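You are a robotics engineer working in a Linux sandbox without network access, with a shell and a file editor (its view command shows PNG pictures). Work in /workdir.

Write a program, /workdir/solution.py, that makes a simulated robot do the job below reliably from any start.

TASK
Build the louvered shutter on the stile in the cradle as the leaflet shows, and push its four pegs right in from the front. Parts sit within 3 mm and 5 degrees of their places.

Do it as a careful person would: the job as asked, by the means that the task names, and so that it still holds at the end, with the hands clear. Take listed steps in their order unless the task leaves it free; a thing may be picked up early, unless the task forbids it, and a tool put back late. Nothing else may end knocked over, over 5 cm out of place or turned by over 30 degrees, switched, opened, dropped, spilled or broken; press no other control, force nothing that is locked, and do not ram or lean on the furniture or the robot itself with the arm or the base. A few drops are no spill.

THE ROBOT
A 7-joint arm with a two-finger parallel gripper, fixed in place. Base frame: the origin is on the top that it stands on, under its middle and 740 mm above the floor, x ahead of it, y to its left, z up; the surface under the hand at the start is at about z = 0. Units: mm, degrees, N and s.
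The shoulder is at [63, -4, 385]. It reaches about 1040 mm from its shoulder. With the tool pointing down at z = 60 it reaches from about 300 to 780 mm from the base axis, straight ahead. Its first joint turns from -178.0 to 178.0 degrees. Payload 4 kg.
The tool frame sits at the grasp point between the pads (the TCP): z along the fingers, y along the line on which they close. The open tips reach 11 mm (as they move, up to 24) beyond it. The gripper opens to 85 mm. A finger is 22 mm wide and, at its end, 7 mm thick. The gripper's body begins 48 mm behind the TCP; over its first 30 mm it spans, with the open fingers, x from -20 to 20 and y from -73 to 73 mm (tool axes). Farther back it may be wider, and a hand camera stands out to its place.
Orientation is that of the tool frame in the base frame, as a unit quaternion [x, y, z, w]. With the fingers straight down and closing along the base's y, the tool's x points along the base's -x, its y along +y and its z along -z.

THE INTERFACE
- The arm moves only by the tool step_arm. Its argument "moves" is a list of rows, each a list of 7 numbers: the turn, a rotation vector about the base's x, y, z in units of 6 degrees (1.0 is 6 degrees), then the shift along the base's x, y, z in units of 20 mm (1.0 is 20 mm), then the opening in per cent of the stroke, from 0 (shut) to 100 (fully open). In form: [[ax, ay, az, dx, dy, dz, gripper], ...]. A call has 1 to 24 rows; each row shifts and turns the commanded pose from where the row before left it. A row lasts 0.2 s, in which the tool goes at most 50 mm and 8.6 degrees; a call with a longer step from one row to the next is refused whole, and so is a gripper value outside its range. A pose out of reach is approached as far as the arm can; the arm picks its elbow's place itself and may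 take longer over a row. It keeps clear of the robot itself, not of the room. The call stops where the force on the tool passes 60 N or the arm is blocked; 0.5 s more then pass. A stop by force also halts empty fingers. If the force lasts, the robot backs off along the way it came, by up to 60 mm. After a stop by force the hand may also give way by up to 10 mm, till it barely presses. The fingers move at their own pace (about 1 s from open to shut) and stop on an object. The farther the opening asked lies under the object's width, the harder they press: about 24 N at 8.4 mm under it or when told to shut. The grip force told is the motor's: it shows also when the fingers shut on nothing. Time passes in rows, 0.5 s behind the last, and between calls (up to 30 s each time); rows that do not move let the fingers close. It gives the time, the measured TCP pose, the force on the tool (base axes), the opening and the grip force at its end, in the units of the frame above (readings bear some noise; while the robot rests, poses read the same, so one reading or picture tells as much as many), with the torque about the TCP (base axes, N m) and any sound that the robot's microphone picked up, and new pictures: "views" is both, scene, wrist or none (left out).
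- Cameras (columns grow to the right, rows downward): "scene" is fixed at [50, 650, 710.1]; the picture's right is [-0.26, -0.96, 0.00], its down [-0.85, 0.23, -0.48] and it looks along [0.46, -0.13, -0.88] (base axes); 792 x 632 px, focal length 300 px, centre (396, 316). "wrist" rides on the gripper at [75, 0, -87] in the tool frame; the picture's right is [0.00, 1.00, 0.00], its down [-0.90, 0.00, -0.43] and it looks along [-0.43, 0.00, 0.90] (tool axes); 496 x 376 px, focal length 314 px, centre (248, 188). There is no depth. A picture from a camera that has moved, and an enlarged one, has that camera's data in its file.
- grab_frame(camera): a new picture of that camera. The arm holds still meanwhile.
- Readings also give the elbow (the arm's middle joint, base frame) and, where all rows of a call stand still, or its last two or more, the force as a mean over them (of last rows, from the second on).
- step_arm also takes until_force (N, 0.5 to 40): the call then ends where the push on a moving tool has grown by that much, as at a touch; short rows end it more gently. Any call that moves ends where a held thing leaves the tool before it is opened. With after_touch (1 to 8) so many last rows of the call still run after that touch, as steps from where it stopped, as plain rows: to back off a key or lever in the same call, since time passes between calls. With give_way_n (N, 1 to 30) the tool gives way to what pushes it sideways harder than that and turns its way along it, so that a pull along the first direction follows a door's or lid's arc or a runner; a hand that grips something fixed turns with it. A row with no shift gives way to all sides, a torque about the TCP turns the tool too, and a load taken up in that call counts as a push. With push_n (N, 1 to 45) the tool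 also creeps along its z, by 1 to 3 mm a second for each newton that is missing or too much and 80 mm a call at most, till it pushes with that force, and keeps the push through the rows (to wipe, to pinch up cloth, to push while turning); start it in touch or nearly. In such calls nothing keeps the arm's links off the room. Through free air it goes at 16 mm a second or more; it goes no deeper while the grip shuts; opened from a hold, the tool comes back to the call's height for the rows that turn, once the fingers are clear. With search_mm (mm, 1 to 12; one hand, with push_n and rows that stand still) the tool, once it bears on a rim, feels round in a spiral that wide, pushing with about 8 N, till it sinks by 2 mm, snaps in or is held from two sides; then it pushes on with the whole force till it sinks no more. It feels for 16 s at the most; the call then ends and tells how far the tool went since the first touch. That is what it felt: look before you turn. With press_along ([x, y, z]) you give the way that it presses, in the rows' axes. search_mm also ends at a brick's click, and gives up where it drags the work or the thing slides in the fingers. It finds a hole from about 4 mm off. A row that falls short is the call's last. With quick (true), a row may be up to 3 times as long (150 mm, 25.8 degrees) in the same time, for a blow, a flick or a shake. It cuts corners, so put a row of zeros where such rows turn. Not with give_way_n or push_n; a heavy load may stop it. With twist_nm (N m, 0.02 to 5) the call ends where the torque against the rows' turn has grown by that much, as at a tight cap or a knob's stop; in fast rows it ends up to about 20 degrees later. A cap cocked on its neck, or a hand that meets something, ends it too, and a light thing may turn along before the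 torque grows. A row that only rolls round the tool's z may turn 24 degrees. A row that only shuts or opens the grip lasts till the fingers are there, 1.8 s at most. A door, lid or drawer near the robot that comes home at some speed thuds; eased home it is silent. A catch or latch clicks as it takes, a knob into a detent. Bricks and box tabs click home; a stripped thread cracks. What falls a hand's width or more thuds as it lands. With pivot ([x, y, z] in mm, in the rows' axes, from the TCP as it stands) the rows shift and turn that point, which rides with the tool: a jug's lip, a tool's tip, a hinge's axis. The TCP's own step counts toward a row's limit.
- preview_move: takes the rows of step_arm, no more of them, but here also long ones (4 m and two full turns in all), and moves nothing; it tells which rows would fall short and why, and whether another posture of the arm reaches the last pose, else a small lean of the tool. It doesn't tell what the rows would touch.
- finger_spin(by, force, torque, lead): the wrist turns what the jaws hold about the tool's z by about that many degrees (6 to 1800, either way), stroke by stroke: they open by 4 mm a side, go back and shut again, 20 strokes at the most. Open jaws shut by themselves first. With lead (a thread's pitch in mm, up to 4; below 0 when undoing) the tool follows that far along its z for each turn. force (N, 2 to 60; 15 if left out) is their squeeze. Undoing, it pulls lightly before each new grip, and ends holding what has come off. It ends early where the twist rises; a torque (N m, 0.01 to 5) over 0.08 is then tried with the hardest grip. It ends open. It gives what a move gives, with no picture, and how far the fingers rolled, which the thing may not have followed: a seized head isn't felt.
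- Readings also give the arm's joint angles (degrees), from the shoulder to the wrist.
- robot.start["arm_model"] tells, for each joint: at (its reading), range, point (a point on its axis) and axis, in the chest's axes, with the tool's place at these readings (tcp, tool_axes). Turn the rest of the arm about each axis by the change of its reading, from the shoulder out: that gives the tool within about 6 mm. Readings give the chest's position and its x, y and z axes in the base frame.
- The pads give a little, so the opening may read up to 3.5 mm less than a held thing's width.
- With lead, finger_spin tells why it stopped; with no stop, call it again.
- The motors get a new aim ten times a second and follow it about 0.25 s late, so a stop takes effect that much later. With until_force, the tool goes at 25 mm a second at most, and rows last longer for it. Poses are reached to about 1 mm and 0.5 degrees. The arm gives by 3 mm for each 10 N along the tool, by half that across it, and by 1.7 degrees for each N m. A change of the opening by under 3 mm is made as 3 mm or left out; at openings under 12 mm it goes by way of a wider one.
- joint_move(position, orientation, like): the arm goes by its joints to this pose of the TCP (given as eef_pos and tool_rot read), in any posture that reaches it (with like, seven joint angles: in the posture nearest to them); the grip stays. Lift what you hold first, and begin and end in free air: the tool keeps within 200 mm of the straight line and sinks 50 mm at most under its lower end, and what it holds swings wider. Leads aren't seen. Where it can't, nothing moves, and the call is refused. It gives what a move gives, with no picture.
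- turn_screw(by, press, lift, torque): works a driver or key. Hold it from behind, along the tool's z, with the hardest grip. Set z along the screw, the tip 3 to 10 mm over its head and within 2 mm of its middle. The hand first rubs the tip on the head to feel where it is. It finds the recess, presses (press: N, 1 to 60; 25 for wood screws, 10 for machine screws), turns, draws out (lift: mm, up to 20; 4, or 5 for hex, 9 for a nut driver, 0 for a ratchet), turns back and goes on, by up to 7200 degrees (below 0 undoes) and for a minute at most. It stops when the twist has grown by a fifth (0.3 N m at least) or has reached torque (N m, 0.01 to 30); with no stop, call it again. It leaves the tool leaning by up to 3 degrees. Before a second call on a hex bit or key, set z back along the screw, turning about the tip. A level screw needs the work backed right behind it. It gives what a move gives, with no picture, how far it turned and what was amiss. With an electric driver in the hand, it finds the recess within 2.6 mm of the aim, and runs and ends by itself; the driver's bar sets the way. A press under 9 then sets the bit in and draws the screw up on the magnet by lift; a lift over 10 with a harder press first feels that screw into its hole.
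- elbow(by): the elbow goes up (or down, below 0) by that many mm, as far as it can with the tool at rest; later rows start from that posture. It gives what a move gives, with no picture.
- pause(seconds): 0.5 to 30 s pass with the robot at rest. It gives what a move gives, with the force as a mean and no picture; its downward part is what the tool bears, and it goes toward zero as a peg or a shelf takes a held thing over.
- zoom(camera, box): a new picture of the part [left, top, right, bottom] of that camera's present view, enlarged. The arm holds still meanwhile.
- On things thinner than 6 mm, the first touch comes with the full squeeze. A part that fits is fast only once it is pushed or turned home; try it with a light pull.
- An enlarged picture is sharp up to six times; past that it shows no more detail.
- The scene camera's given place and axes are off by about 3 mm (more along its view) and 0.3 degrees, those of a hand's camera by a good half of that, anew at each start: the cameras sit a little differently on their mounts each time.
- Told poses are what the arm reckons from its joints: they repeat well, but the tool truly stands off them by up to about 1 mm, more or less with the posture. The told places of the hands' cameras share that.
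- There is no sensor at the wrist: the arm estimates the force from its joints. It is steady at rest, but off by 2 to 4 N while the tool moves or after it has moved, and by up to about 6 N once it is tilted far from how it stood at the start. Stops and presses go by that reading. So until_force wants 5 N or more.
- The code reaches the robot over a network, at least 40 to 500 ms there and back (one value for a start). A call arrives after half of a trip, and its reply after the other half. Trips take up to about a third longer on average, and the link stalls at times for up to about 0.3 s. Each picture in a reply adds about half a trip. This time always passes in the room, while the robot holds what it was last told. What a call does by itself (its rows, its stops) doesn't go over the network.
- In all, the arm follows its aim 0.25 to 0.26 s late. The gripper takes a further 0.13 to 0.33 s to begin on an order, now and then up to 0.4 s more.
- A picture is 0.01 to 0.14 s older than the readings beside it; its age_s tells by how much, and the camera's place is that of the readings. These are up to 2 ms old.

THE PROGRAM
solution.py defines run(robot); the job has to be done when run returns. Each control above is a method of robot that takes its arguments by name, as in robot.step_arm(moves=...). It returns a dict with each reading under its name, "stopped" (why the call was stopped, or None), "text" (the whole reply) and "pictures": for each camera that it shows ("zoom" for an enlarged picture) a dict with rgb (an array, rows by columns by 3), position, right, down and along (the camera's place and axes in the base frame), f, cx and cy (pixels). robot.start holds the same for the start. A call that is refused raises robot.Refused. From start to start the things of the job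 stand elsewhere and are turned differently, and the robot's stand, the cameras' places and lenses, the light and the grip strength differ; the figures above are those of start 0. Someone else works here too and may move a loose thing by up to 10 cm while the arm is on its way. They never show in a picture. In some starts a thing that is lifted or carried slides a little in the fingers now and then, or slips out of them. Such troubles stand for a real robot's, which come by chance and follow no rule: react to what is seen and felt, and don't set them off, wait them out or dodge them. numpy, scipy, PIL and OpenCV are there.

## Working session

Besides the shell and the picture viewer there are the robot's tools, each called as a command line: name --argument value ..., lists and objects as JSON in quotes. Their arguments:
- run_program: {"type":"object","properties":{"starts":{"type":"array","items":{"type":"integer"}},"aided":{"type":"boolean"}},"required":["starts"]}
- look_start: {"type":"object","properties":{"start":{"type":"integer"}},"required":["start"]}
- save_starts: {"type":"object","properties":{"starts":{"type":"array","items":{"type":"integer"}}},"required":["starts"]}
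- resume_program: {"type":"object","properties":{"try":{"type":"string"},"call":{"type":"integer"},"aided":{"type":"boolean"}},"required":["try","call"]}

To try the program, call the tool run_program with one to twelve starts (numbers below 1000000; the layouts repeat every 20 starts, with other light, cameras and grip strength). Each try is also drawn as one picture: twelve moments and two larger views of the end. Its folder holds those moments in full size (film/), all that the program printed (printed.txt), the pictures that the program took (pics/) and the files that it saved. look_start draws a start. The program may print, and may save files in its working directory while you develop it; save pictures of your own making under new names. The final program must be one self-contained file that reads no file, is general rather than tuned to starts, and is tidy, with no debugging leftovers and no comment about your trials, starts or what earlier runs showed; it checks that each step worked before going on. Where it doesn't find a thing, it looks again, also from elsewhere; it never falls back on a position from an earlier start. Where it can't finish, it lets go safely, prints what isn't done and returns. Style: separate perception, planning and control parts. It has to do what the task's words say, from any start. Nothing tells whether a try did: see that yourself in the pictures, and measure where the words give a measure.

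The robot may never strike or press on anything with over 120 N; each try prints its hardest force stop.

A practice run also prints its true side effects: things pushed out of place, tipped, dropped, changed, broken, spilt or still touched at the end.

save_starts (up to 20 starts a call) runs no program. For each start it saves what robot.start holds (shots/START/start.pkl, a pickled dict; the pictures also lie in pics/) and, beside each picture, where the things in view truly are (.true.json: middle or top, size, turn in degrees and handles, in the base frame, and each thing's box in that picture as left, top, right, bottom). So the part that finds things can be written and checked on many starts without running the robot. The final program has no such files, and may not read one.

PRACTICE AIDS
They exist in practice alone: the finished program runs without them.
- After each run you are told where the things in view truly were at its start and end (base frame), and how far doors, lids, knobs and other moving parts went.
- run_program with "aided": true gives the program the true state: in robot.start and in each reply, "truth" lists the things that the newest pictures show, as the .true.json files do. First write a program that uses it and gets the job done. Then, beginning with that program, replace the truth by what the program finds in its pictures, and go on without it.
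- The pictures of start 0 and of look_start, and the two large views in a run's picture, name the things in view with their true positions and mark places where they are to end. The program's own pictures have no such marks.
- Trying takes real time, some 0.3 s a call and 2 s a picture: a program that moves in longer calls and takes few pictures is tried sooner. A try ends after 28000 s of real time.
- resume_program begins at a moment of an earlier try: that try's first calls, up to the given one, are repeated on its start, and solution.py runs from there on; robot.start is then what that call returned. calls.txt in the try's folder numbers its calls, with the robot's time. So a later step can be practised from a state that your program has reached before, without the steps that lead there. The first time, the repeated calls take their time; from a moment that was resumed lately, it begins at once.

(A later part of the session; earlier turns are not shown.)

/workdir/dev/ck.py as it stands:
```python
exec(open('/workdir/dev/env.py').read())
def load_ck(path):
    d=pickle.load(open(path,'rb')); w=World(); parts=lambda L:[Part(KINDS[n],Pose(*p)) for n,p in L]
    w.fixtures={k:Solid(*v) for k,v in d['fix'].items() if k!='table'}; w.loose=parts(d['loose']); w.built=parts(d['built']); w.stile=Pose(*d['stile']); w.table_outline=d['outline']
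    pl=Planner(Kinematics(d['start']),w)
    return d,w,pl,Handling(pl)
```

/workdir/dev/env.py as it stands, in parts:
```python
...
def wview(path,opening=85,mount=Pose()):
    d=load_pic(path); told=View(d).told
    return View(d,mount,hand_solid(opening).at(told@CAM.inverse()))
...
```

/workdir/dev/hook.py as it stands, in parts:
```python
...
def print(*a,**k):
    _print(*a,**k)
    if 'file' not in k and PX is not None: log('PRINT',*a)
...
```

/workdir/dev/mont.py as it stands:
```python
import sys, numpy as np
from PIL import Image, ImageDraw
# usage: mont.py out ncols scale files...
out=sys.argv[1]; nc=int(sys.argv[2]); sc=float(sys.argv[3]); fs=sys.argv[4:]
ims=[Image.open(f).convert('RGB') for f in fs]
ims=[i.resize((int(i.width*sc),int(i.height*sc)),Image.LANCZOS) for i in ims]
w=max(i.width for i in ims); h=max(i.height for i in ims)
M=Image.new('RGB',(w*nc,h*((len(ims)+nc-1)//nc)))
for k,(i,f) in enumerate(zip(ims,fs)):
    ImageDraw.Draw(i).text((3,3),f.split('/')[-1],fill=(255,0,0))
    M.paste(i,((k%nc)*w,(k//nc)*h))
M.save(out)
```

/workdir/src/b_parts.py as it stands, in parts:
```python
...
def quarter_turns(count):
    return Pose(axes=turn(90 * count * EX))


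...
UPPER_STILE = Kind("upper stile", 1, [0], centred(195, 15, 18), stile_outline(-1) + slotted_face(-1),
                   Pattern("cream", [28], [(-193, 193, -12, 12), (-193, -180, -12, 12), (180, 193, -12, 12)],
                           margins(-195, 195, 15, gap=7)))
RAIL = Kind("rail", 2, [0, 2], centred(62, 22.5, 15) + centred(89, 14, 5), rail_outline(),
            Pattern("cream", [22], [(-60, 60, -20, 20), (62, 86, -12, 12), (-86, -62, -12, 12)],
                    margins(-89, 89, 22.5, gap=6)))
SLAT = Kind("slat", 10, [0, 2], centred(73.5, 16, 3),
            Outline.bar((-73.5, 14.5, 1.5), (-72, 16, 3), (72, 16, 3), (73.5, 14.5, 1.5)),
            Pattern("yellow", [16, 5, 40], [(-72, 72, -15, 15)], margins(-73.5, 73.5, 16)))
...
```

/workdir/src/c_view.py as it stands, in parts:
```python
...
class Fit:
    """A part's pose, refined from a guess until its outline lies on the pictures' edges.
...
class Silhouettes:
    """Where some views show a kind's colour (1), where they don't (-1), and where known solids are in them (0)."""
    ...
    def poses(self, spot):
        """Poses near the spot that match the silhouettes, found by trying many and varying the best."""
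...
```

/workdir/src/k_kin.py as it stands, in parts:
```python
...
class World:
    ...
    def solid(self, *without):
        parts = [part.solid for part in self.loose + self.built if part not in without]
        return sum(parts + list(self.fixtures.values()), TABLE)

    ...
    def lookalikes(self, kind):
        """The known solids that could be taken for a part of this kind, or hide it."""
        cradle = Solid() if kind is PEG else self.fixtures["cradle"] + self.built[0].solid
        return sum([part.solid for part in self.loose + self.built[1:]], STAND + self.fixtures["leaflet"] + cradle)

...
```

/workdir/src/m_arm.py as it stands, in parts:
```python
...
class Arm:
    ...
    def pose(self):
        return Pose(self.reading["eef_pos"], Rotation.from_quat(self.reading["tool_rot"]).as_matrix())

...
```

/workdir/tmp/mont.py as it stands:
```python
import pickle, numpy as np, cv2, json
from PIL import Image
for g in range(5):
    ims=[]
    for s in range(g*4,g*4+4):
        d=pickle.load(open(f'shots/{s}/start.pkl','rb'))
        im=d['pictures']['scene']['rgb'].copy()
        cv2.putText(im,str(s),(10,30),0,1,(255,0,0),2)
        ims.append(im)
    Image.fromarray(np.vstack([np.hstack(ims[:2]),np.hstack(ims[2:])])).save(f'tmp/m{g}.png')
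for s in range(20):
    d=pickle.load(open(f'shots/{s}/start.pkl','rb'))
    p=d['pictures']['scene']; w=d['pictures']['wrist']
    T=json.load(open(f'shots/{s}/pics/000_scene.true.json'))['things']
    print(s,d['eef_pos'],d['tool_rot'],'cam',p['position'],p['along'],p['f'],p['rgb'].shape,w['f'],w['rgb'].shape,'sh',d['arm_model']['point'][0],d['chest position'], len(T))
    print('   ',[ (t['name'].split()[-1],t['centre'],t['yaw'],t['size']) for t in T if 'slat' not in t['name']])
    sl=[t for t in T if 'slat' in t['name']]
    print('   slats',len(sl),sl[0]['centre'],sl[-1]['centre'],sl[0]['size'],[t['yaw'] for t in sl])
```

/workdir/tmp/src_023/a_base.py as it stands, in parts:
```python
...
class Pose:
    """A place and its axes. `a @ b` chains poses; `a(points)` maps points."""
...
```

View /workdir/runs/024_start0/film.png

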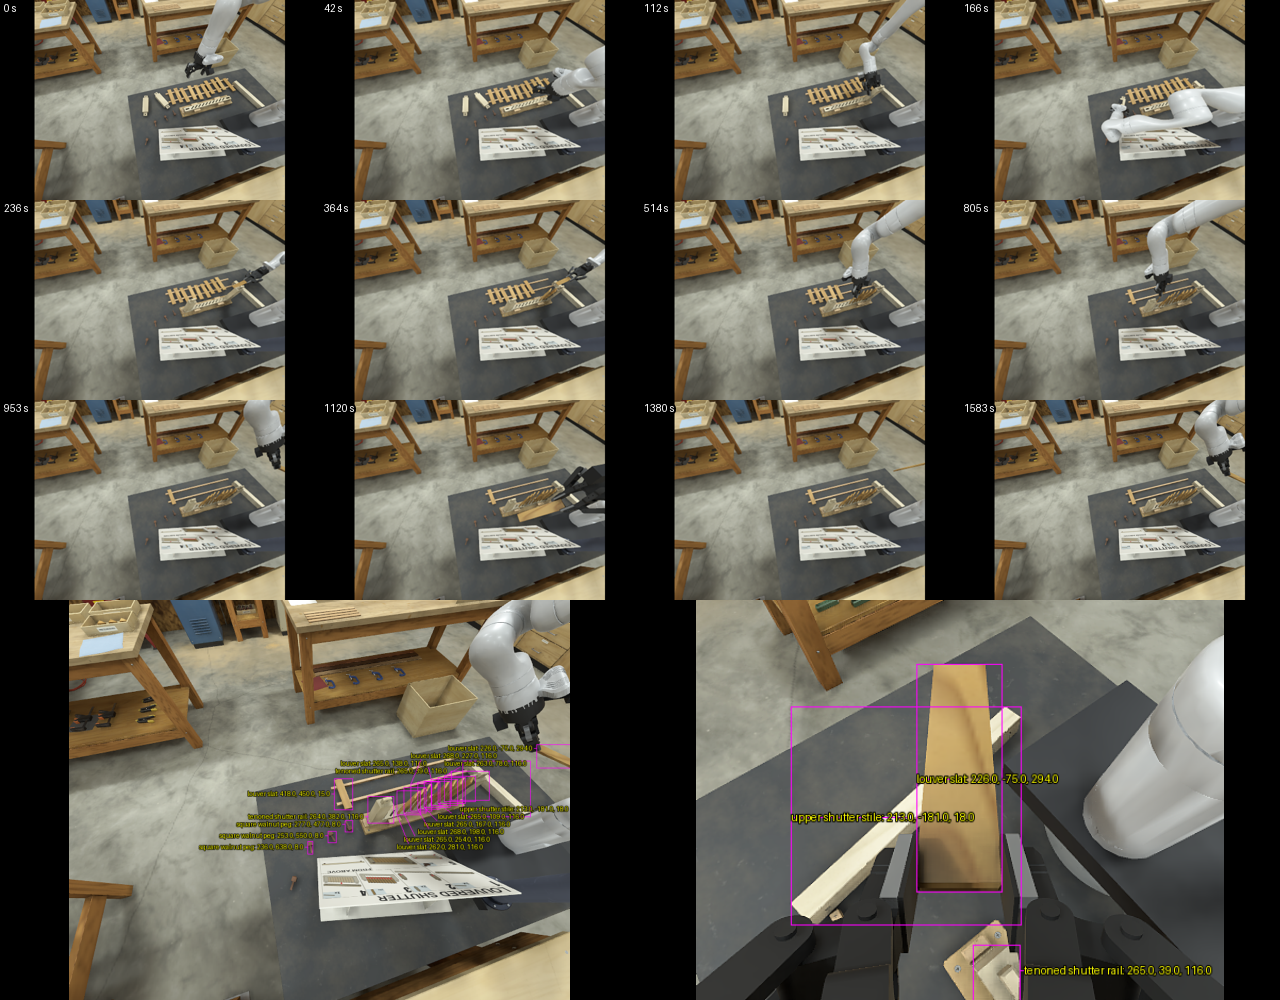

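```bash
cd /workdir/runs/024_start0 && cat calls.txt | sed -n '326,348p' | cut -c1-200; python3 /workdir/dev/mont.py /workdir/tmp/m.png 3 1 f297_held_slat.jpg f328_held_slat.jpg f334_held_slat.jpg f341_held_slat.jpg f328_built_lower.jpg; sed -n '/===== slat 9/,/does not go in/p' ../024_start1/log.txt | cut -c1-200
```

```text
326 786.5 s zoom
327 789.7 s step_arm
328 790.9 s step_arm
329 792.5 s step_arm
330 793.6 s step_arm
331 794.9 s step_arm
332 795.2 s zoom
333 798.5 s step_arm
334 799.6 s step_arm
335 801.3 s step_arm
336 802.9 s step_arm
337 804.1 s step_arm
338 805.2 s step_arm
339 805.6 s zoom
340 808.7 s step_arm
341 809.8 s step_arm
342 811.6 s step_arm
343 813.3 s step_arm
344 814.4 s step_arm
345 815.7 s step_arm
346 818.0 s joint_move
347 820.7 s joint_move
348 824.2 s step_arm
[288 627] ===== slat 9
[291 632] fit lying slat [ 1.01 -0.44 -0.  ] rv [ 0.    0.   -0.08] sup 0.85 end 0.60 n 105
[292 635] feel -0.4 err [-0.6  0.6 -0.2] F [-3.1  0.6  0.4] T [-0.06, -0.8, -0.02]
[293 636] opening 0 -> 32.0 grip 39.1
[299 647] fit held slat [-0.72  0.44 -0.22] rv [ 0.3   1.6  -0.06] sup 1.00 end 1.00 n 49
[299 647] fit built upper stile [ 0.   -0.32 -0.37] rv [0.   0.   0.02] sup 0.97 end 1.00 n 32
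[301 650] feel -0.1 err [ 0.6 -0.5  0. ] F [-2.8 -0.2  3.1] T [0.13, -0.52, 0.03]
[302 651] opening 40.0 -> 40.6 grip 0.1
[307 666] fit lying slat [ 1.81 -0.47  0.  ] rv [0.   0.   0.05] sup 0.84 end 0.56 n 103
[308 669] feel 0.4 err [ 0.1  0.5 -0.3] F [1.4 1.5 1.9] T [-0.21, 0.05, -0.29]
[309 670] opening 0 -> 32.0 grip 40.2
[315 684] fit held slat [-2.46 -0.45 -0.11] rv [-0.17 -0.1  -0.28] sup 1.00 end 1.00 n 70
[315 684] fit built lower stile [ 0.15 -0.49  0.23] rv [ 0. -0. -0.] sup 0.97 end 1.00 n 70
[318 689] STOP stopped in row 4: the force on the tool changed by as much as was asked; the commanded pose now lies on the row's line, as far along as the tool got F [0.2, 0.1, -0.6]
[319 691] feel 0.4 err [0.1 0.2 0.4] F [-1.   0.8  0.9] T [-0.12, -0.39, -0.04]
[320 692] opening 37.0 -> 36.7 grip 0.1
[321 694] ===== slat 10
[324 699] fit lying slat [-0.01 -0.11  0.  ] rv [0.   0.   0.08] sup 1.00 end 1.00 n 71
[325 702] feel -0.4 err [ 0.1  0.4 -0.4] F [-1.7 -0.7  2.1] T [0.16, -0.39, 0.08]
[326 704] opening 0 -> 32.0 grip 39.9
[331 717] fit held slat [-0.68  1.08  0.21] rv [ 0.06 -0.02  0.74] sup 1.00 end 1.00 n 53
[331 717] fit built upper stile [-0.27 -0.   -0.25] rv [ 0.    0.   -0.08] sup 0.97 end 1.00 n 63
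[333 720] feel 0.5 err [ 0.6 -0.1  0.2] F [-1.2  1.   1. ] T [-0.16, -0.43, 0.03]
[334 722] opening 40.0 -> 40.6 grip 0.0
[339 730] fit lying slat [-0.41 -1.41  0.  ] rv [ 0.    0.   -0.63] sup 0.99 end 0.98 n 122
[340 733] feel 0.5 err [ 0.4 -0.3  0.1] F [0.5 1.3 2.2] T [-0.13, 0.14, -0.45]
[341 734] opening 0 -> 32.0 grip 40.0
[348 749] fit held slat [ 3.33 -0.18 -4.99] rv [-0.13  4.09 -0.04] sup 0.99 end 0.95 n 69
[348 749] fit built lower stile [-0.04 -0.43  0.09] rv [-0.    0.   -0.02] sup 0.86 end 1.00 n 32
[351 754] STOP stopped in row 3: the force on the tool changed by as much as was asked; the commanded pose now lies on the row's line, as far along as the tool got F [-1.0, 0.2, 2.1]
[352 756] STOP stopped in row 3: the force on the tool changed by as much as was asked; the commanded pose now lies on the row's line, as far along as the tool got F [-1.4, 0.5, 2.5]
[352 756] feel 9.3 err [ 0.4  1.3 10. ] F [-1.4  0.5  2.5] T [-0.09, -0.34, 0.1]
[355 758] fit held slat [0.45 0.   1.  ] rv [-0.12 -1.34 -0.01] sup 0.96 end 1.00 n 69
[355 758] fit built lower stile [ 0.05 -0.21  0.17] rv [ 0.   -0.    0.05] sup 0.89 end 1.00 n 25
[358 763] STOP stopped in row 4: the force on the tool changed by as much as was asked; the commanded pose now lies on the row's line, as far along as the tool got F [-1.2, -0.1, -0.4]
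[359 765] STOP stopped in row 3: the force on the tool changed by as much as was asked; the commanded pose now lies on the row's line, as far along as the tool got F [-1.5, 0.8, -0.7]
[359 765] feel 7.4 err [1.5 0.2 7.4] F [-1.5  0.8 -0.7] T [-0.28, -0.24, 0.18]
[362 766] fit held slat [-0.49 -0.23  1.87] rv [ 0.   -1.54 -0.16] sup 1.00 end 1.00 n 72
[362 766] fit built lower stile [ 0.18 -0.39  0.4 ] rv [ 0.   -0.    0.02] sup 0.93 end 1.00 n 28
[365 772] STOP stopped in row 4: the force on the tool changed by as much as was asked; the commanded pose now lies on the row's line, as far along as the tool got F [-2.0, -0.1, 1.9]
[366 773] STOP stopped in row 3: the force on the tool changed by as much as was asked; the commanded pose now lies on the row's line, as far along as the tool got F [-1.7, 0.0, 1.9]
[366 773] feel 7.5 err [0.3 0.5 7.2] F [-1.7  0.   1.9] T [-0.15, -0.3, 0.13]
[367 774] PRINT slat 10: the slat does not go in
```

View /workdir/tmp/m.png

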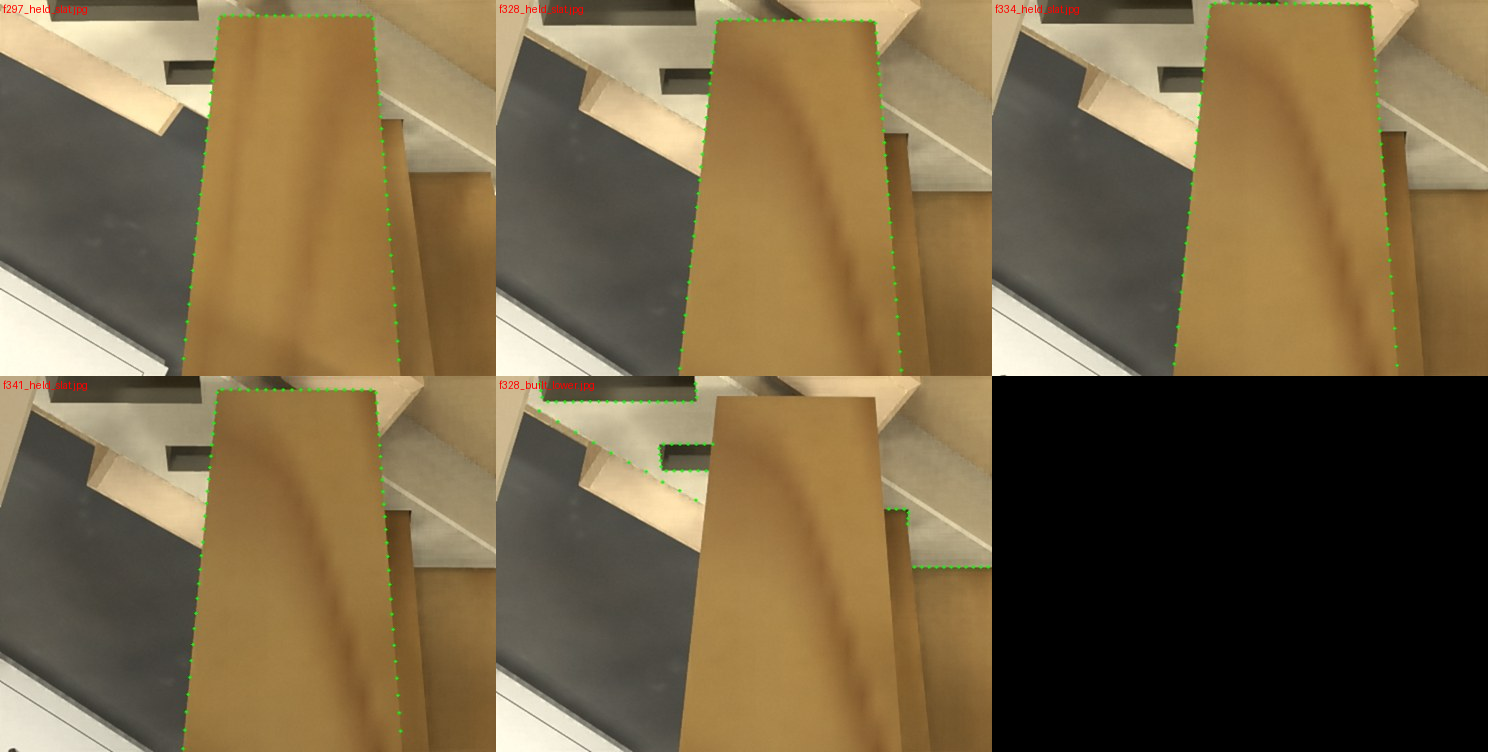

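```bash
cd /workdir/runs; for d in 016_start* 017_start*; do echo $d; sed -n '/===== slat 9/,/===== upper/p' $d/log.txt | grep -E "feel|PRINT|=====" | cut -c1-110 | awk '{printf "%s | ", $0} END{print ""}' | sed 's/err \[[^]]*\] //g; s/T \[[^]]*\]//g' | cut -c1-900; done
```

```text
016_start0
[379 922] ===== slat 9 | [382 932] feel True F [ 0.  -0.6  0.6] | [386 938] PRINT slat 9: the upper stile is not where it was | [408 993] feel True F [-0.5 -0.7  0.1] | [414 1006] feel True F [0.  1.1 0.9] | [421 1021] feel True F [-1.2 -0.5  1.4] | [423 1025] ===== slat 10 | [423 1025] PRINT slat 10: no clear route | [442 1067] PRINT slat 10: no clear route | [461 1116] PRINT slat 10: no clear route | [480 1162] PRINT slat 10: no clear route | [480 1162] PRINT FAILED at slat 10 | [480 1162] PRINT calls 480 time 1162.0 | 
016_start1

017_start0
[266 578] ===== slat 9 | [270 588] feel -0.1 F [ 0.  -1.8  1.3] | [275 598] feel 0.2 F [-0.5  0.4  2. ] | [282 612] feel 0.1 F [-1.4 -1.1  0.9] | [290 627] feel 0.5 F [-0.8  0.2  2.9] | [292 631] ===== slat 10 | [295 638] feel -0.7 F [-2.1 -1.1  2.2] | [301 649] feel 1.0 F [1.  0.3 4. ] | [307 659] feel -0.5 F [-1.7  0.2 -0.5] | [315 674] feel -0.6 F [-0.1 -1.3  1.2] | [321 682] PRINT calls 321 time 682.3 | 
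017_start1

017_start2
[259 522] ===== slat 9 | [262 528] feel 0.1 F [-0.4 -1.3 -1.4] | [268 540] feel 3.2 F [-0.3 -2.3  7. ] | [275 555] feel -0.6 F [ 1.5 -0.9  0.3] | [284 572] feel 5.9 F [0.3 2.  8.8] | [291 581] feel 6.8 F [-0.9  1.3  0.8] | [298 589] feel 6.1 F [-0.6  1.4  0.4] | [299 590] PRINT slat 9: the slat does not go in | [325 650] feel -0.1 F [-0.5  0.5 -0.8] | [331 660] feel 0.2 F [ 0.1 -1.9  1.1] | [338 674] feel 0.1 F [ 2.8 -1.6  1.1] | [341 678] PRINT slat 9: the slat slipped out of the fingers | [356 711] feel -0.4 F [-0.7  3.8  1.6] | [366 728] feel 11.3 F [ 0.7  0.5 -0.5] | [372 735] feel 0.5 F [0.3 1.  2.3] | [374 738] ===== slat 10 | [377 745] feel -0.1 F [ 0.2 -0.6 -0.6] | [384 760] feel 0.8 F [ 0.9 -0.9  1.3] | [391 774] feel 0.7 F [ 2.3 -2.5  0.3] | [399 789] feel 2.6 F [0.3 1.9 3.3] | [405 797] PRINT calls 405 time 797.2 | 
017_start3
[312 690] ===== slat 9 | [316 699] feel 0.5 F [-0.2 -2.3  0.9] | [322 710] feel 0.6 F [-0.6 -2.2  2.3] | [329 725] feel -0.2 F [-2.4 -3.1  1. ] | [337 740] feel 0.2 F [-0.8 -2.   2.4] | [339 743] ===== slat 10 | [342 751] feel 0.3 F [-2.3 -2.3  1.9] | [348 761] feel 0.9 F [-1.8 -1.4  4.1] | [355 776] feel -0.1 F [-2.5 -3.4  0.5] | [359 784] PRINT slat 10: the slat slipped out of the fingers | [372 816] PRINT slat 10: the slat can't be gripped as planned | [386 850] feel 0.4 F [-2.9 -1.1  2.1] | [388 853] PRINT slat 10: the fingers missed the slat | [399 876] PRINT slat 10: no way to take a slat | [399 876] PRINT FAILED at slat 10 | [399 876] PRINT calls 399 time 875.8 | 
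```

```bash
cd /workdir/runs; sed -n '/does not go in/,$p' 024_start1/log.txt | cut -c1-170 | head -50; echo; sed -n '/===== rail 2/,$p' 024_start3/log.txt | cut -c1-170 | head -30
```

```text
[367 774] PRINT slat 10: the slat does not go in
[371 780] REFUSED joint_move it found no way there; nothing moved
[387 810] REFUSED joint_move it found no way there; nothing moved
[400 841] REFUSED joint_move it found no way there; nothing moved
[402 844] REFUSED joint_move it found no way there; nothing moved
[406 850] REFUSED joint_move it found no way there; nothing moved
[413 870] stray upper stile [  10. -272.   18.] 3 None
[413 870] survey [] missing ['upper stile']
[413 870] PRINT slat 10: no place to lay the slat down
[415 875] jm [-49.   0.  -0.  98.  13.  92. -71.] [-36.  -0.  14.  98.  14.  92. -70.]
[416 880] REFUSED joint_move it found no way there; nothing moved
[430 903] REFUSED joint_move it found no way there; nothing moved
[432 912] REFUSED joint_move it found no way there; nothing moved
[436 918] REFUSED joint_move it found no way there; nothing moved
[441 934] STOP the held thing left the tool; the commanded pose is now the measured one F [-0.3, -0.5, -0.1]
[441 934] SOUND heard: thud
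[444 946] stray upper stile [  10. -272.   18.] 3 None
[447 955] REFUSED joint_move it found no way there; nothing moved
[458 985] REFUSED joint_move it found no way there; nothing moved
[460 988] REFUSED joint_move it found no way there; nothing moved
[464 994] REFUSED joint_move it found no way there; nothing moved
[470 1013] stray upper stile [  10. -272.   18.] 3 None
[476 1033] stray slat [ 197. -202.   10.] 3 ('[ 227.68 -219.48   16.19] rv [  7.88 -10.5  -24.17]', array([ 0.9 , -0.42,  0.15]), array([-0.2 , -0.09,  0.97]))
[476 1033] survey [('slat', [228.0, -219.0, 16.0])] missing ['upper stile']
[480 1048] fit lying slat [ 1.31 -0.69 -4.59] rv [ 1.1  -0.41 -0.05] sup 0.77 end 0.40 n 95
[480 1048] PRINT slat 10: the slat can't be gripped as planned
[483 1054] REFUSED joint_move it found no way there; nothing moved
[494 1076] REFUSED joint_move it found no way there; nothing moved
[496 1088] REFUSED joint_move it found no way there; nothing moved
[505 1112] stray upper stile [  11. -272.   18.] 3 None
[511 1131] stray slat [ 231. -219.   15.] 3 ('[ 227.92 -219.27   16.23] rv [-14.58 -10.6  154.89]', array([-0.9 ,  0.42, -0.15]), array([-0.21, -0.09,  0.97]))
[514 1136] REFUSED joint_move it found no way there; nothing moved
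[525 1164] REFUSED joint_move it found no way there; nothing moved
[527 1168] REFUSED joint_move it found no way there; nothing moved
[536 1191] stray upper stile [  10. -272.   18.] 3 None
[542 1210] stray slat [ 231. -220.   15.] 3 ('[ 227.88 -219.58   16.21] rv [-14.51 -10.55 154.88]', array([-0.9 ,  0.42, -0.15]), array([-0.2 , -0.09,  0.97]))
[542 1210] survey [('slat', [228.0, -220.0, 16.0])] missing ['upper stile']
[545 1224] fit lying slat [ 0.66 -0.39 -4.19] rv [ 1.01 -0.36 -0.16] sup 0.85 end 0.60 n 105
[545 1224] PRINT slat 10: the slat can't be gripped as planned
[548 1231] REFUSED joint_move it found no way there; nothing moved
[552 1237] REFUSED joint_move it found no way there; nothing moved
[560 1254] REFUSED joint_move it found no way there; nothing moved
[562 1265] REFUSED joint_move it found no way there; nothing moved
[571 1289] stray upper stile [  10. -272.   18.] 3 None
[577 1308] stray slat [ 231. -219.   15.] 3 ('[ 228.   -219.24   14.65] rv [-10.92   6.51 154.36]', array([-0.9 ,  0.42, -0.15]), array([-0.12,  0.11,  0.99]))
[580 1314] REFUSED joint_move it found no way there; nothing moved
[590 1328] REFUSED joint_move it found no way there; nothing moved
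[592 1342] REFUSED joint_move it found no way there; nothing moved
[601 1364] stray upper stile [  10. -272.   18.] 3 None
[607 1384] stray slat [ 230. -220.   15.] 3 ('[ 227.98 -219.37   16.33] rv [  7.68 -10.55 -24.14]', array([ 0.9 , -0.42,  0.15]), array([-0.2 , -0.09,  0.97]))

[38 113] ===== rail 2
[42 123] fit lying rail [-0.28 -0.62  0.  ] rv [0.   0.   0.12] sup 0.96 end 0.95 n 151
[43 126] feel -1.1 err [-0.5  0.3 -0.8] F [-1.4  0.1  2.7] T [-0.06, 0.35, 0.26]
[44 129] opening 0 -> 44.9 grip 25.9
[46 131] STOP stopped in row 1: the held thing left the tool; the commanded pose is now the measured one F [-2.4, -0.1, -0.4]
[46 131] PRINT rail 2: the rail slipped out of the fingers
[49 136] REFUSED joint_move it found no way there; nothing moved
[57 153] jm [ -9.   1.  -0. 101.   0.  59.   0.] [  4.   0.  14. 101.  -1.  59.   1.]
[66 191] stray rail [862. 207.  15.] 3 None
[68 196] REFUSED joint_move it found no way there; nothing moved
[87 258] stray rail [861. 207.  15.] 3 None
[87 258] survey [] missing ['rail']
[87 258] PRINT rail 2: no rail is to be seen
[90 266] REFUSED joint_move it found no way there; nothing moved
[98 282] jm [ -9.   1.  -0. 101.   0.  59.   0.] [  4.   0.  14. 101.  -1.  59.   1.]
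[107 320] stray rail [862. 207.  15.] 3 None
[109 326] REFUSED joint_move it found no way there; nothing moved
[128 388] stray rail [861. 207.  15.] 3 None
[128 388] survey [] missing ['rail']
[128 388] PRINT rail 2: no rail is to be seen
[131 395] REFUSED joint_move it found no way there; nothing moved
[139 412] jm [ -9.   1.  -0. 101.   0.  59.   0.] [  4.   0.  14. 101.  -0.  58.   0.]
[148 449] stray rail [861. 207.  15.] 3 None
[150 456] REFUSED joint_move it found no way there; nothing moved
[169 518] stray rail [861. 207.  15.] 3 None
[169 518] survey [] missing ['rail']
[169 518] PRINT rail 2: no rail is to be seen
[172 525] REFUSED joint_move it found no way there; nothing moved
[180 542] jm [ -9.   1.  -0. 101.   0.  59.   0.] [  3.   0.  13. 101.  -0.  58.   1.]
[189 580] stray rail [861. 207.  15.] 3 None
```

```bash
cd /workdir/runs; sed -n '/===== slat 3/,/===== slat 4/p' 024_start2/log.txt | cut -c1-190 | head -40; echo;  sed -n '/===== slat 8/,$p' 024_start2/log.txt | cut -c1-190 | head -70
```

```text
[95 239] ===== slat 3
[98 246] fit lying slat [ 0.68 -0.61  0.  ] rv [0.   0.   0.11] sup 1.00 end 1.00 n 123
[99 249] feel 0.2 err [ 0.2  0.  -0.5] F [ 0.2 -0.1 -1. ] T [0.16, -0.09, 0.13]
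[100 251] opening 0 -> 32.0 grip 42.4
[102 252] jm [-30.  43.   0. 118.   0.  20. -54.] [ 10.  49.   0. 100.  -1.  31.  -9.]
[102 253] STOP the held thing left the tool; the commanded pose is now the measured one F [0.1, -0.5, -0.4]
[102 253] PRINT slat 3: the slat slipped out of the fingers
[119 296] stray slat [499.  87.  15.] 3 ('[498.94  87.17  14.9 ] rv [  -0.13   -1.84 -179.08]', array([-1.  , -0.02,  0.  ]), array([0.  , 0.02, 1.  ]))
[119 296] survey [('slat', [499.0, 87.0, 15.0])] missing []
[122 310] fit lying slat [ 0.35 -0.22  0.06] rv [-1.17  0.09 -0.01] sup 1.00 end 1.00 n 123
[123 313] feel -0.6 err [ 0.9 -0.  -1. ] F [ 0.  -0.8 -0.2] T [0.16, -0.17, 0.18]
[124 314] opening 0 -> 32.0 grip 42.6
[127 319] fit held slat [ 0.07 -0.61  0.05] rv [-0.29 -0.6   0.38] sup 1.00 end 1.00 n 57
[127 319] fit built upper stile [ 0.71  1.05 -0.62] rv [ 0.    0.   -0.05] sup 0.98 end 1.00 n 58
[129 322] feel -0.5 err [ 0.  -0.  -0.3] F [-0.5 -0.3 -1.3] T [0.1, -0.26, 0.08]
[130 324] opening 40.0 -> 40.4 grip 0.0
[135 340] fit lying slat [-0.56 -0.3   0.  ] rv [ 0.    0.   -0.21] sup 1.00 end 1.00 n 123
[136 343] feel -0.1 err [ 0.4  0.3 -0.4] F [ 2.2 -1.7  0.6] T [0.02, 0.06, 0.27]
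[137 345] opening 0 -> 32.0 grip 42.9
[142 357] fit held slat [0.6  0.32 0.79] rv [ 0.19 -0.02  0.52] sup 1.00 end 1.00 n 70
[142 357] fit built lower stile [ 0.88 -0.54  0.67] rv [-0.    0.   -0.04] sup 0.97 end 1.00 n 92
[145 362] feel 0.1 err [ 0.3  0.4 -0. ] F [-1.8  1.9  0.5] T [-0.2, -0.31, 0.4]
[146 364] opening 37.0 -> 36.9 grip 0.0
[147 366] ===== slat 4

[267 624] ===== slat 8
[270 630] fit lying slat [ 1.73 -0.44  0.  ] rv [0. 0. 0.] sup 1.00 end 1.00 n 103
[271 633] feel -0.1 err [-0.1  1.3 -0.4] F [ 0.1 -0.8  0.7] T [0.19, -0.23, 0.1]
[272 635] opening 0 -> 32.0 grip 42.9
[275 640] STOP the held thing left the tool; the commanded pose is now the measured one F [-1.9, -0.5, -0.4]
[275 640] PRINT slat 8: the slat slipped out of the fingers
[293 683] stray slat [466. 174.  15.] 3 ('[466.07 174.69  16.46] rv [-12.1    3.89 -37.17]', array([ 0.8 , -0.61,  0.  ]), array([0.13, 0.17, 0.98]))
[293 683] survey [('slat', [466.0, 175.0, 16.0])] missing []
[296 691] fit lying slat [ 1.2  -0.29 -4.31] rv [ 1.19 -0.52  0.22] sup 0.84 end 0.58 n 103
[297 694] feel -1.0 err [-0.2 -0.4 -0.7] F [ 0.2 -0.2 -0.9] T [0.06, -0.05, -0.06]
[298 696] opening 0 -> 32.5 grip 42.5
[302 709] fit held slat [ 0.02 -0.17  0.85] rv [0.17 1.51 0.28] sup 0.79 end 0.48 n 52
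[302 709] fit built upper stile [ 0.6   1.05 -0.66] rv [ 0.    0.   -0.02] sup 0.99 end 0.95 n 68
[304 713] feel 2.0 err [-0.   0.3  2.2] F [-1.7  0.3  5.4] T [0.21, -0.16, 0.18]
[305 715] opening 40.5 -> 40.4 grip 0.1
[310 730] fit lying slat [-0.53 -0.55  0.  ] rv [0.   0.   1.81] sup 0.83 end 0.53 n 102
[311 733] feel -0.5 err [-0.5  0.3 -0.6] F [ 1.9 -0.8  2.1] T [-0.2, 0.01, 0.24]
[312 735] opening 0 -> 32.0 grip 42.4
[314 736] jm [-29.  72.   0.  62. -24.  98. 121.] [-55.  80.  -5.  58. -24. 101. 158.]
[314 738] STOP the held thing left the tool; the commanded pose is now the measured one F [1.8, -1.9, -0.6]
[314 738] PRINT slat 8: the slat slipped out of the fingers
[333 785] stray slat [ 398. -179.   32.] 3 ('[ 397.9  -181.62   33.14] rv [ 18.5   19.86 -81.95]', array([ 0.11, -0.9 , -0.42]), array([ 0.04, -0.42,  0.91]))
[333 785] survey [('slat', [398.0, -182.0, 33.0])] missing []
[337 797] fit lying slat [-0.09  0.15  0.04] rv [-0.23 -0.21  0.06] sup 1.00 end 1.00 n 123
[338 800] feel -0.1 err [ 0.5 -0.3 -0. ] F [-1.1  2.2  1.3] T [-0.08, -0.1, 0.1]
[339 801] opening 0 -> 32.0 grip 42.2
[340 803] PRINT slat 8: no clear route
[342 805] REFUSED joint_move it found no way there; nothing moved
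[349 825] travel [329. 622. 453.] err [0.6 0.  1.4] q [66 38  0 47  0 75  0]
[356 844] REFUSED joint_move it found no way there; nothing moved
[361 851] jm [-29.  32.   0.  72.   0.  86.   0.] [-10.  16.   0.  93.   2.  72. -20.]
[361 853] STOP the held thing left the tool; the commanded pose is now the measured one F [0.1, 0.6, -0.1]
[361 853] SOUND heard: thud
[366 862] stray upper stile [ 345. -160.   45.] 3 None
[373 889] stray upper stile [597. 566.  45.] 3 None
[379 907] stray upper stile [585. 662.  45.] 3 None
[391 945] REFUSED joint_move it found no way there; nothing moved
[399 964] stray upper stile [ 245. -169.   18.] 3 None
[405 984] stray slat [ 290. -113.    3.] 3 ('[ 289.84 -112.9     3.74] rv [  -2.35   15.99 -159.87]', array([-0.94, -0.33, -0.  ]), array([ 0.06, -0.19,  0.98]))
[405 984] survey [('slat', [290.0, -113.0, 4.0])] missing ['upper stile']
[405 984] turnplan slat 0 None
[405 984] dragplan slat (array([ 288., -117.,   33.]), array([ 0.25,  0.51, -0.82]), array([[-12.,  -0.,  -0.],
       [-12.,  -0.,  -0.]]))
[410 998] feel 3.1 err [0.4 0.6 2.6] F [ 1.2 -4.   6. ] T [0.6, 0.06, 0.25]
[420 1020] stray slat [ 278. -113.    4.] 3 ('[ 279.99 -112.03    5.05] rv [   2.92  -17.46 -159.83]', array([-0.94, -0.33,  0.  ]), array([-0.07,  0.2 ,  0.98]))
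[420 1020] turnplan slat 0 None
[420 1020] dragplan slat (array([ 278., -116.,   34.]), array([ 0.26,  0.51, -0.82]), array([[-12.,  -0.,  -0.],
       [-12.,  -0.,  -0.]]))
[424 1038] feel 2.7 err [ 0.2 -0.   2.5] F [ 1.2 -3.7  9. ] T [0.41, 0.1, 0.06]
[434 1059] stray slat [ 268. -112.    5.] 3 ('[ 270.95 -111.18    5.66] rv [-12.77  -2.03  19.26]', array([ 0.94,  0.33, -0.  ]), array([-0.07,  0.21,  0.97]))
[434 1059] turnplan slat 0 None
[434 1059] dragplan slat (array([ 269., -116.,   35.]), array([ 0.27,  0.51, -0.82]), array([[-12.,  -0.,  -0.],
       [-12.,  -0.,  -0.]]))
[438 1073] feel 3.4 err [ 0.1 -0.2  2.7] F [ 1.1 -3.   7.4] T [0.38, 0.14, 0.23]
[450 1105] stray slat [ 259. -111.    6.] 3 ('[ 261.62 -110.92    5.25] rv [   2.92  -18.43 -159.81]', array([-0.94, -0.33,  0.  ]), array([-0.07,  0.22,  0.97]))
[450 1105] turnplan slat 0 None
[450 1105] dragplan slat (array([ 259., -115.,   34.]), array([ 0.28,  0.5 , -0.82]), array([[-12.,  -0.,  -0.],
       [-12.,  -0.,  -0.]]))
[454 1115] STOP stopped in row 4: the force on the tool changed by as much as was asked; the commanded pose now lies on the row's line, as far along as the tool got F [1.3, -3.5, 0.4]
[455 1116] feel 3.2 err [0.  0.5 2.6] F [ 1.3 -4.3  8.4] T [0.47, 0.28, 0.17]
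[466 1144] stray slat [ 250. -111.    5.] 3 ('[ 251.92 -110.06    5.5 ] rv [-12.89  -2.19  18.94]', array([0.95, 0.33, 0.  ]), array([-0.07,  0.21,  0.97]))
[466 1144] turnplan slat 0 None
[466 1144] dragplan slat (array([ 249., -114.,   35.]), array([ 0.29,  0.5 , -0.82]), array([[-12.,  -0.,  -0.],
       [-12.,  -0.,  -0.]]))
[470 1154] feel 2.5 err [ 0.2 -0.1  2.5] F [ 2.7 -3.6  8.8] T [0.49, 0.4, 0.25]
[481 1182] stray slat [ 240. -110.    6.] 3 ('[ 241.92 -108.86    5.3 ] rv [-12.88  -2.32  18.67]', array([0.95, 0.32, 0.  ]), array([-0.08,  0.21,  0.97]))
[481 1182] turnplan slat 0 None
[481 1182] dragplan slat (array([ 239., -113.,   35.]), array([ 0.29,  0.49, -0.82]), array([[-12.,  -0.,  -0.],
       [-12.,  -0.,  -0.]]))
[485 1192] feel 3.0 err [0.1 0.8 2.5] F [ 1.2 -4.2  7.7] T [0.31, 0.13, 0.37]
```

```bash
cd /workdir/runs; ls 024_start3/pics | head -40 | tr '\n' ' '; echo; grep -n "grab_frame" 024_start3/calls.txt | head -22 | tr '\n' ' '; echo; sed -n '/^\[485 1192/,$p' 024_start2/log.txt | grep -v REFUSED | cut -c1-190 | head -24; grep -n "60" 024_start2/log.txt | grep STOP | cut -c1-250
```

```text
000_scene.json 000_scene.png 000_wrist.json 000_wrist.png 003_wrist.json 003_wrist.png 010_wrist.json 010_wrist.png 014_wrist.json 014_wrist.png 016_wrist.json 016_wrist.png 019_wrist.json 019_wrist.png 022_wrist.json 022_wrist.png 025_wrist.json 025_wrist.png 028_wrist.json 028_wrist.png 034_wrist.json 034_wrist.png 046_zoom.json 046_zoom.png 058_wrist.json 058_wrist.png 071_wrist.json 071_wrist.png 073_wrist.json 073_wrist.png 076_wrist.json 076_wrist.png 078_wrist.json 078_wrist.png 082_wrist.json 082_wrist.png 085_wrist.json 085_wrist.png 089_wrist.json 089_wrist.png 
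2:2 8.4 s grab_frame 6:6 19.4 s grab_frame 9:9 25.2 s grab_frame 11:11 29.4 s grab_frame 13:13 32.9 s grab_frame 15:15 38.0 s grab_frame 17:17 45.2 s grab_frame 19:19 57.9 s grab_frame 23:23 83.8 s grab_frame 41:41 123.6 s grab_frame 50:50 144.0 s grab_frame 52:52 148.9 s grab_frame 54:54 153.1 s grab_frame 56:56 156.9 s grab_frame 59:59 171.7 s grab_frame 61:61 178.3 s grab_frame 64:64 191.1 s grab_frame 68:68 203.8 s grab_frame 70:70 209.8 s grab_frame 72:72 213.4 s grab_frame 74:74 216.2 s grab_frame 76:76 221.0 s grab_frame 
[485 1192] feel 3.0 err [0.1 0.8 2.5] F [ 1.2 -4.2  7.7] T [0.31, 0.13, 0.37]
[496 1219] stray slat [ 230. -109.    5.] 3 ('[ 233.3  -108.36    5.27] rv [-13.03  -2.13  18.66]', array([ 0.95,  0.32, -0.  ]), array([-0.07,  0.22,  0.97]))
[496 1219] PRINT slat 8: the slat lies badly
[506 1242] jm [ 36.  -2.   0. 103.   0.  59.   0.] [ 49.  -2.  12. 104.   0.  59.   0.]
[517 1274] stray upper stile [ 245. -169.   18.] 3 None
[524 1300] stray slat [ 233. -109.    3.] 3 ('[ 233.27 -108.39    5.88] rv [-13.49  -2.08  18.7 ]', array([ 0.95,  0.32, -0.  ]), array([-0.07,  0.22,  0.97]))
[545 1362] stray upper stile [ 245. -169.   18.] 3 None
[552 1388] stray slat [ 233. -109.    3.] 3 ('[ 233.27 -108.32    5.47] rv [-13.17  -2.    18.71]', array([ 0.95,  0.32, -0.  ]), array([-0.07,  0.22,  0.97]))
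[552 1388] survey [('slat', [233.0, -108.0, 5.0])] missing ['upper stile']
[552 1388] turnplan slat 0 None
[552 1388] dragplan slat (array([ 236., -104.,   35.]), array([-0.3 , -0.49, -0.82]), array([[-12.,  -0.,  -0.],
       [-12.,  -0.,  -0.]]))
[558 1415] STOP stopped in row 4: the force on the tool changed by as much as was asked; the commanded pose now lies on the row's line, as far along as the tool got F [-0.4, 3.7, 1.6]
[559 1416] feel 3.4 err [-0.5  0.3  2.6] F [0.8 3.6 9.1] T [-0.31, -0.24, 0.19]
[561 1418] STOP stopped in row 4: the force on the tool passed its limit at 60 N (the readings are from after the stop); the commanded pose is now the measured one F [-0.4, 3.7, -0.2]
[570 1444] stray slat [ 228. -107.    5.] 3 ('[ 229.14 -108.      5.12] rv [   2.94  -17.86 -160.34]', array([-0.95, -0.32,  0.  ]), array([-0.07,  0.21,  0.98]))
[570 1444] turnplan slat 0 None
[570 1444] dragplan slat (array([ 227., -112.,   34.]), array([ 0.31,  0.48, -0.82]), array([[-12.,  -0.,  -0.],
       [-12.,  -0.,  -0.]]))
[575 1468] feel 2.9 err [ 0.1 -0.4  2.5] F [ 0.6 -3.2  7.9] T [0.23, 0.24, 0.26]
[587 1500] stray slat [ 217. -108.    5.] 3 ('[ 221.05 -106.73    5.2 ] rv [-12.67  -2.11  18.63]', array([0.95, 0.32, 0.  ]), array([-0.07,  0.21,  0.98]))
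[587 1500] turnplan slat 0 None
[587 1500] dragplan slat (array([ 215., -116.,   32.]), array([ 0.42,  0.64, -0.64]), array([[-12.,  -0.,  -0.],
       [-12.,  -0.,  -0.]]))
210:[561 1418] STOP stopped in row 4: the force on the tool passed its limit at 60 N (the readings are from after the stop); the commanded pose is now the measured one F [-0.4, 3.7, -0.2]
226:[609 1554] STOP stopped in row 4: the force on the tool changed by as much as was asked; the commanded pose now lies on the row's line, as far along as the tool got F [0.2, 3.0, 0.2]
```

```bash
cd /workdir && cat > dev/st.py <<'E'
exec(open('/workdir/dev/ck.py').read())
def pics_before(run,t,n=3,mount=Pose()):
    """the last n wrist pictures taken up to robot time t"""
    calls=[l.split() for l in open(run+'/calls.txt')]
    shots=[float(c[1]) for c in calls if c[3]=='grab_frame']
    files=sorted(glob.glob(run+'/pics/*wrist.png'),key=lambda f:int(os.path.basename(f).split('_')[0]))[1:]
    assert len(shots)==len(files),(len(shots),len(files))
    return [wview(f,mount=mount) for f,s in zip(files,shots) if s<=t+0.6][-n:]
E
cat > tmp/a.py <<'E'
exec(open('/workdir/dev/st.py').read())
out=[]
for run,ck,t,kind,spot in (('runs/024_start3','ck_rail2.pkl',191,RAIL,[862,207,15]),('runs/024_start2','ck_slat8.pkl',964,UPPER_STILE,[245,-169,18]),('runs/024_start2','ck_slat8.pkl',984,SLAT,[290,-113,3])):
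    d,w,pl,h=load_ck(run+'/'+ck); V=pics_before(run,t,3,Pose(*d['mount'])); spot=np.array(spot,float)
    w.loose=[p for p in w.loose if not (p.kind is kind and (kind is not SLAT))]
    S=Silhouettes(V,kind,d['table'],w.lookalikes(kind)); t0=time.time(); P=S.poses(spot); print(kind.name,time.time()-t0)
    for p in P:
        for c in range(4//len(kind.alike)):
            f=Fit(V,kind,p@quarter_turns(c),(4,4,4,10,3,3),(5.0,2.5,1.2,0.8),w.solid()); print('  ',p.p,p.x,(p@quarter_turns(c)).z,'->',f.pose.p,f.pose.z,f.support,f.count)
    out.append(np.hstack([v.rgb for v in V])); out.append(np.repeat(np.hstack([(m+1)*127 for m in S.maps])[...,None],3,2))
Image.fromarray(cv2.resize(np.vstack(out).astype(np.uint8),None,fx=0.7,fy=0.7,interpolation=cv2.INTER_AREA)).save('tmp/m.png')
E
OMP_NUM_THREADS=1 python3 tmp/a.py
```

```text
rail 0.7507860660552979
   [1024.76  107.8    24.27] [-0.08 -1.    0.03] [-0.94  0.08  0.34] -> [1026.19  114.11   22.7 ] [-0.94  0.1   0.33] 0.050505050505050504 30
   [1024.76  107.8    24.27] [-0.08 -1.    0.03] [-0.34 -0.   -0.94] -> [1024.61  109.48   25.78] [-0.29  0.08 -0.95] 0.07537688442211055 45
   [1025.49  107.95   23.56] [ 0.06  1.   -0.01] [ 0.94 -0.06 -0.34] -> [1021.2   113.61   26.81] [ 0.95 -0.17 -0.28] 0.04991394148020654 29
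   [1025.49  107.95   23.56] [ 0.06  1.   -0.01] [-0.34  0.01 -0.94] -> [1024.87  108.86   25.25] [-0.43  0.07 -0.9 ] 0.06467661691542288 39
   [1025.65  107.62   23.82] [ 0.06  1.   -0.02] [ 0.95 -0.07 -0.31] -> [1025.34  113.46   25.36] [ 0.89 -0.14 -0.42] 0.0472972972972973 28
   [1025.65  107.62   23.82] [ 0.06  1.   -0.02] [-0.31  0.   -0.95] -> [1023.66  109.49   26.94] [-0.18  0.04 -0.98] 0.05619834710743802 34
upper stile 0.27444005012512207
   [ 194.75 -362.62   18.08] [1. 0. 0.] [ 0.   -0.92 -0.4 ] -> [ 198.84 -357.26   13.45] [ 0.   -1.    0.04] 0.12196566015393724 206
   [ 194.75 -362.62   18.08] [1. 0. 0.] [-0.    0.4  -0.92] -> [ 193.14 -361.11   12.95] [-0.03  0.45 -0.89] 0.10613524406627856 237
   [ 194.75 -362.62   18.08] [1. 0. 0.] [-0.    0.92  0.4 ] -> [ 192.23 -358.12   13.52] [0. 1. 0.] 0.4117647058823529 308
   [ 194.75 -362.62   18.08] [1. 0. 0.] [ 0.   -0.4   0.92] -> [ 193.35 -360.03    9.47] [ 0.01 -0.24  0.97] 0.12981744421906694 64
   [ 194.37 -362.66   18.21] [ 1.  0. -0.] [ 0.   -0.93 -0.36] -> [ 199.16 -357.46   12.71] [ 0. -1. -0.] 0.1175417661097852 197
   [ 194.37 -362.66   18.21] [ 1.  0. -0.] [-0.    0.36 -0.93] -> [ 193.02 -360.12   15.96] [ 0.03  0.36 -0.93] 0.09654561558901682 218
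   [ 194.37 -362.66   18.21] [ 1.  0. -0.] [-0.    0.93  0.36] -> [ 192.21 -358.1    13.56] [-0.  1.  0.] 0.4162234042553192 313
   [ 194.37 -362.66   18.21] [ 1.  0. -0.] [ 0.   -0.36  0.93] -> [ 193.61 -360.29    8.98] [ 0.02 -0.22  0.98] 0.11180124223602485 54
   [ 194.47 -362.46   18.18] [1. 0. 0.] [ 0.   -0.94 -0.35] -> [ 198.74 -357.1    13.6 ] [ 0.   -1.    0.05] 0.12099644128113879 204
   [ 194.47 -362.46   18.18] [1. 0. 0.] [ 0.    0.35 -0.94] -> [ 192.93 -360.1    15.97] [ 0.03  0.36 -0.93] 0.09623059866962307 217
   [ 194.47 -362.46   18.18] [1. 0. 0.] [-0.    0.94  0.35] -> [ 192.21 -358.09   13.56] [-0.  1.  0.] 0.4162234042553192 313
   [ 194.47 -362.46   18.18] [1. 0. 0.] [-0.   -0.35  0.94] -> [ 193.62 -360.28    8.99] [ 0.02 -0.22  0.98] 0.10810810810810811 52
slat 0.36400294303894043
   [ 291.45 -111.53    5.22] [-0.94 -0.33  0.01] [ 0.03 -0.04  1.  ] -> [ 289.6  -112.5     3.08] [ 0.01 -0.05  1.  ] 0.7906976744186046 272
   [ 291.45 -111.53    5.22] [-0.94 -0.33  0.01] [-0.33  0.94  0.05] -> [ 289.96 -111.9     9.91] [-0.32  0.87  0.37] 0.3568627450980392 91
   [ 291.01 -111.67    5.11] [-0.94 -0.33  0.01] [ 0.04 -0.09  0.99] -> [ 289.83 -112.9     3.73] [ 0.06 -0.19  0.98] 0.9426751592356688 296
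   [ 291.01 -111.67    5.11] [-0.94 -0.33  0.01] [-0.33  0.94  0.1 ] -> [ 289.83 -112.08    9.6 ] [-0.32  0.87  0.37] 0.35294117647058826 90
   [ 291.24 -111.55    4.84] [-0.94 -0.34  0.01] [ 0.04 -0.08  1.  ] -> [ 289.59 -112.51    3.07] [ 0.01 -0.05  1.  ] 0.7976539589442815 272
   [ 291.24 -111.55    4.84] [-0.94 -0.34  0.01] [-0.33  0.94  0.09] -> [ 289.91 -110.94    9.29] [-0.26  0.84  0.49] 0.41841004184100417 100
```

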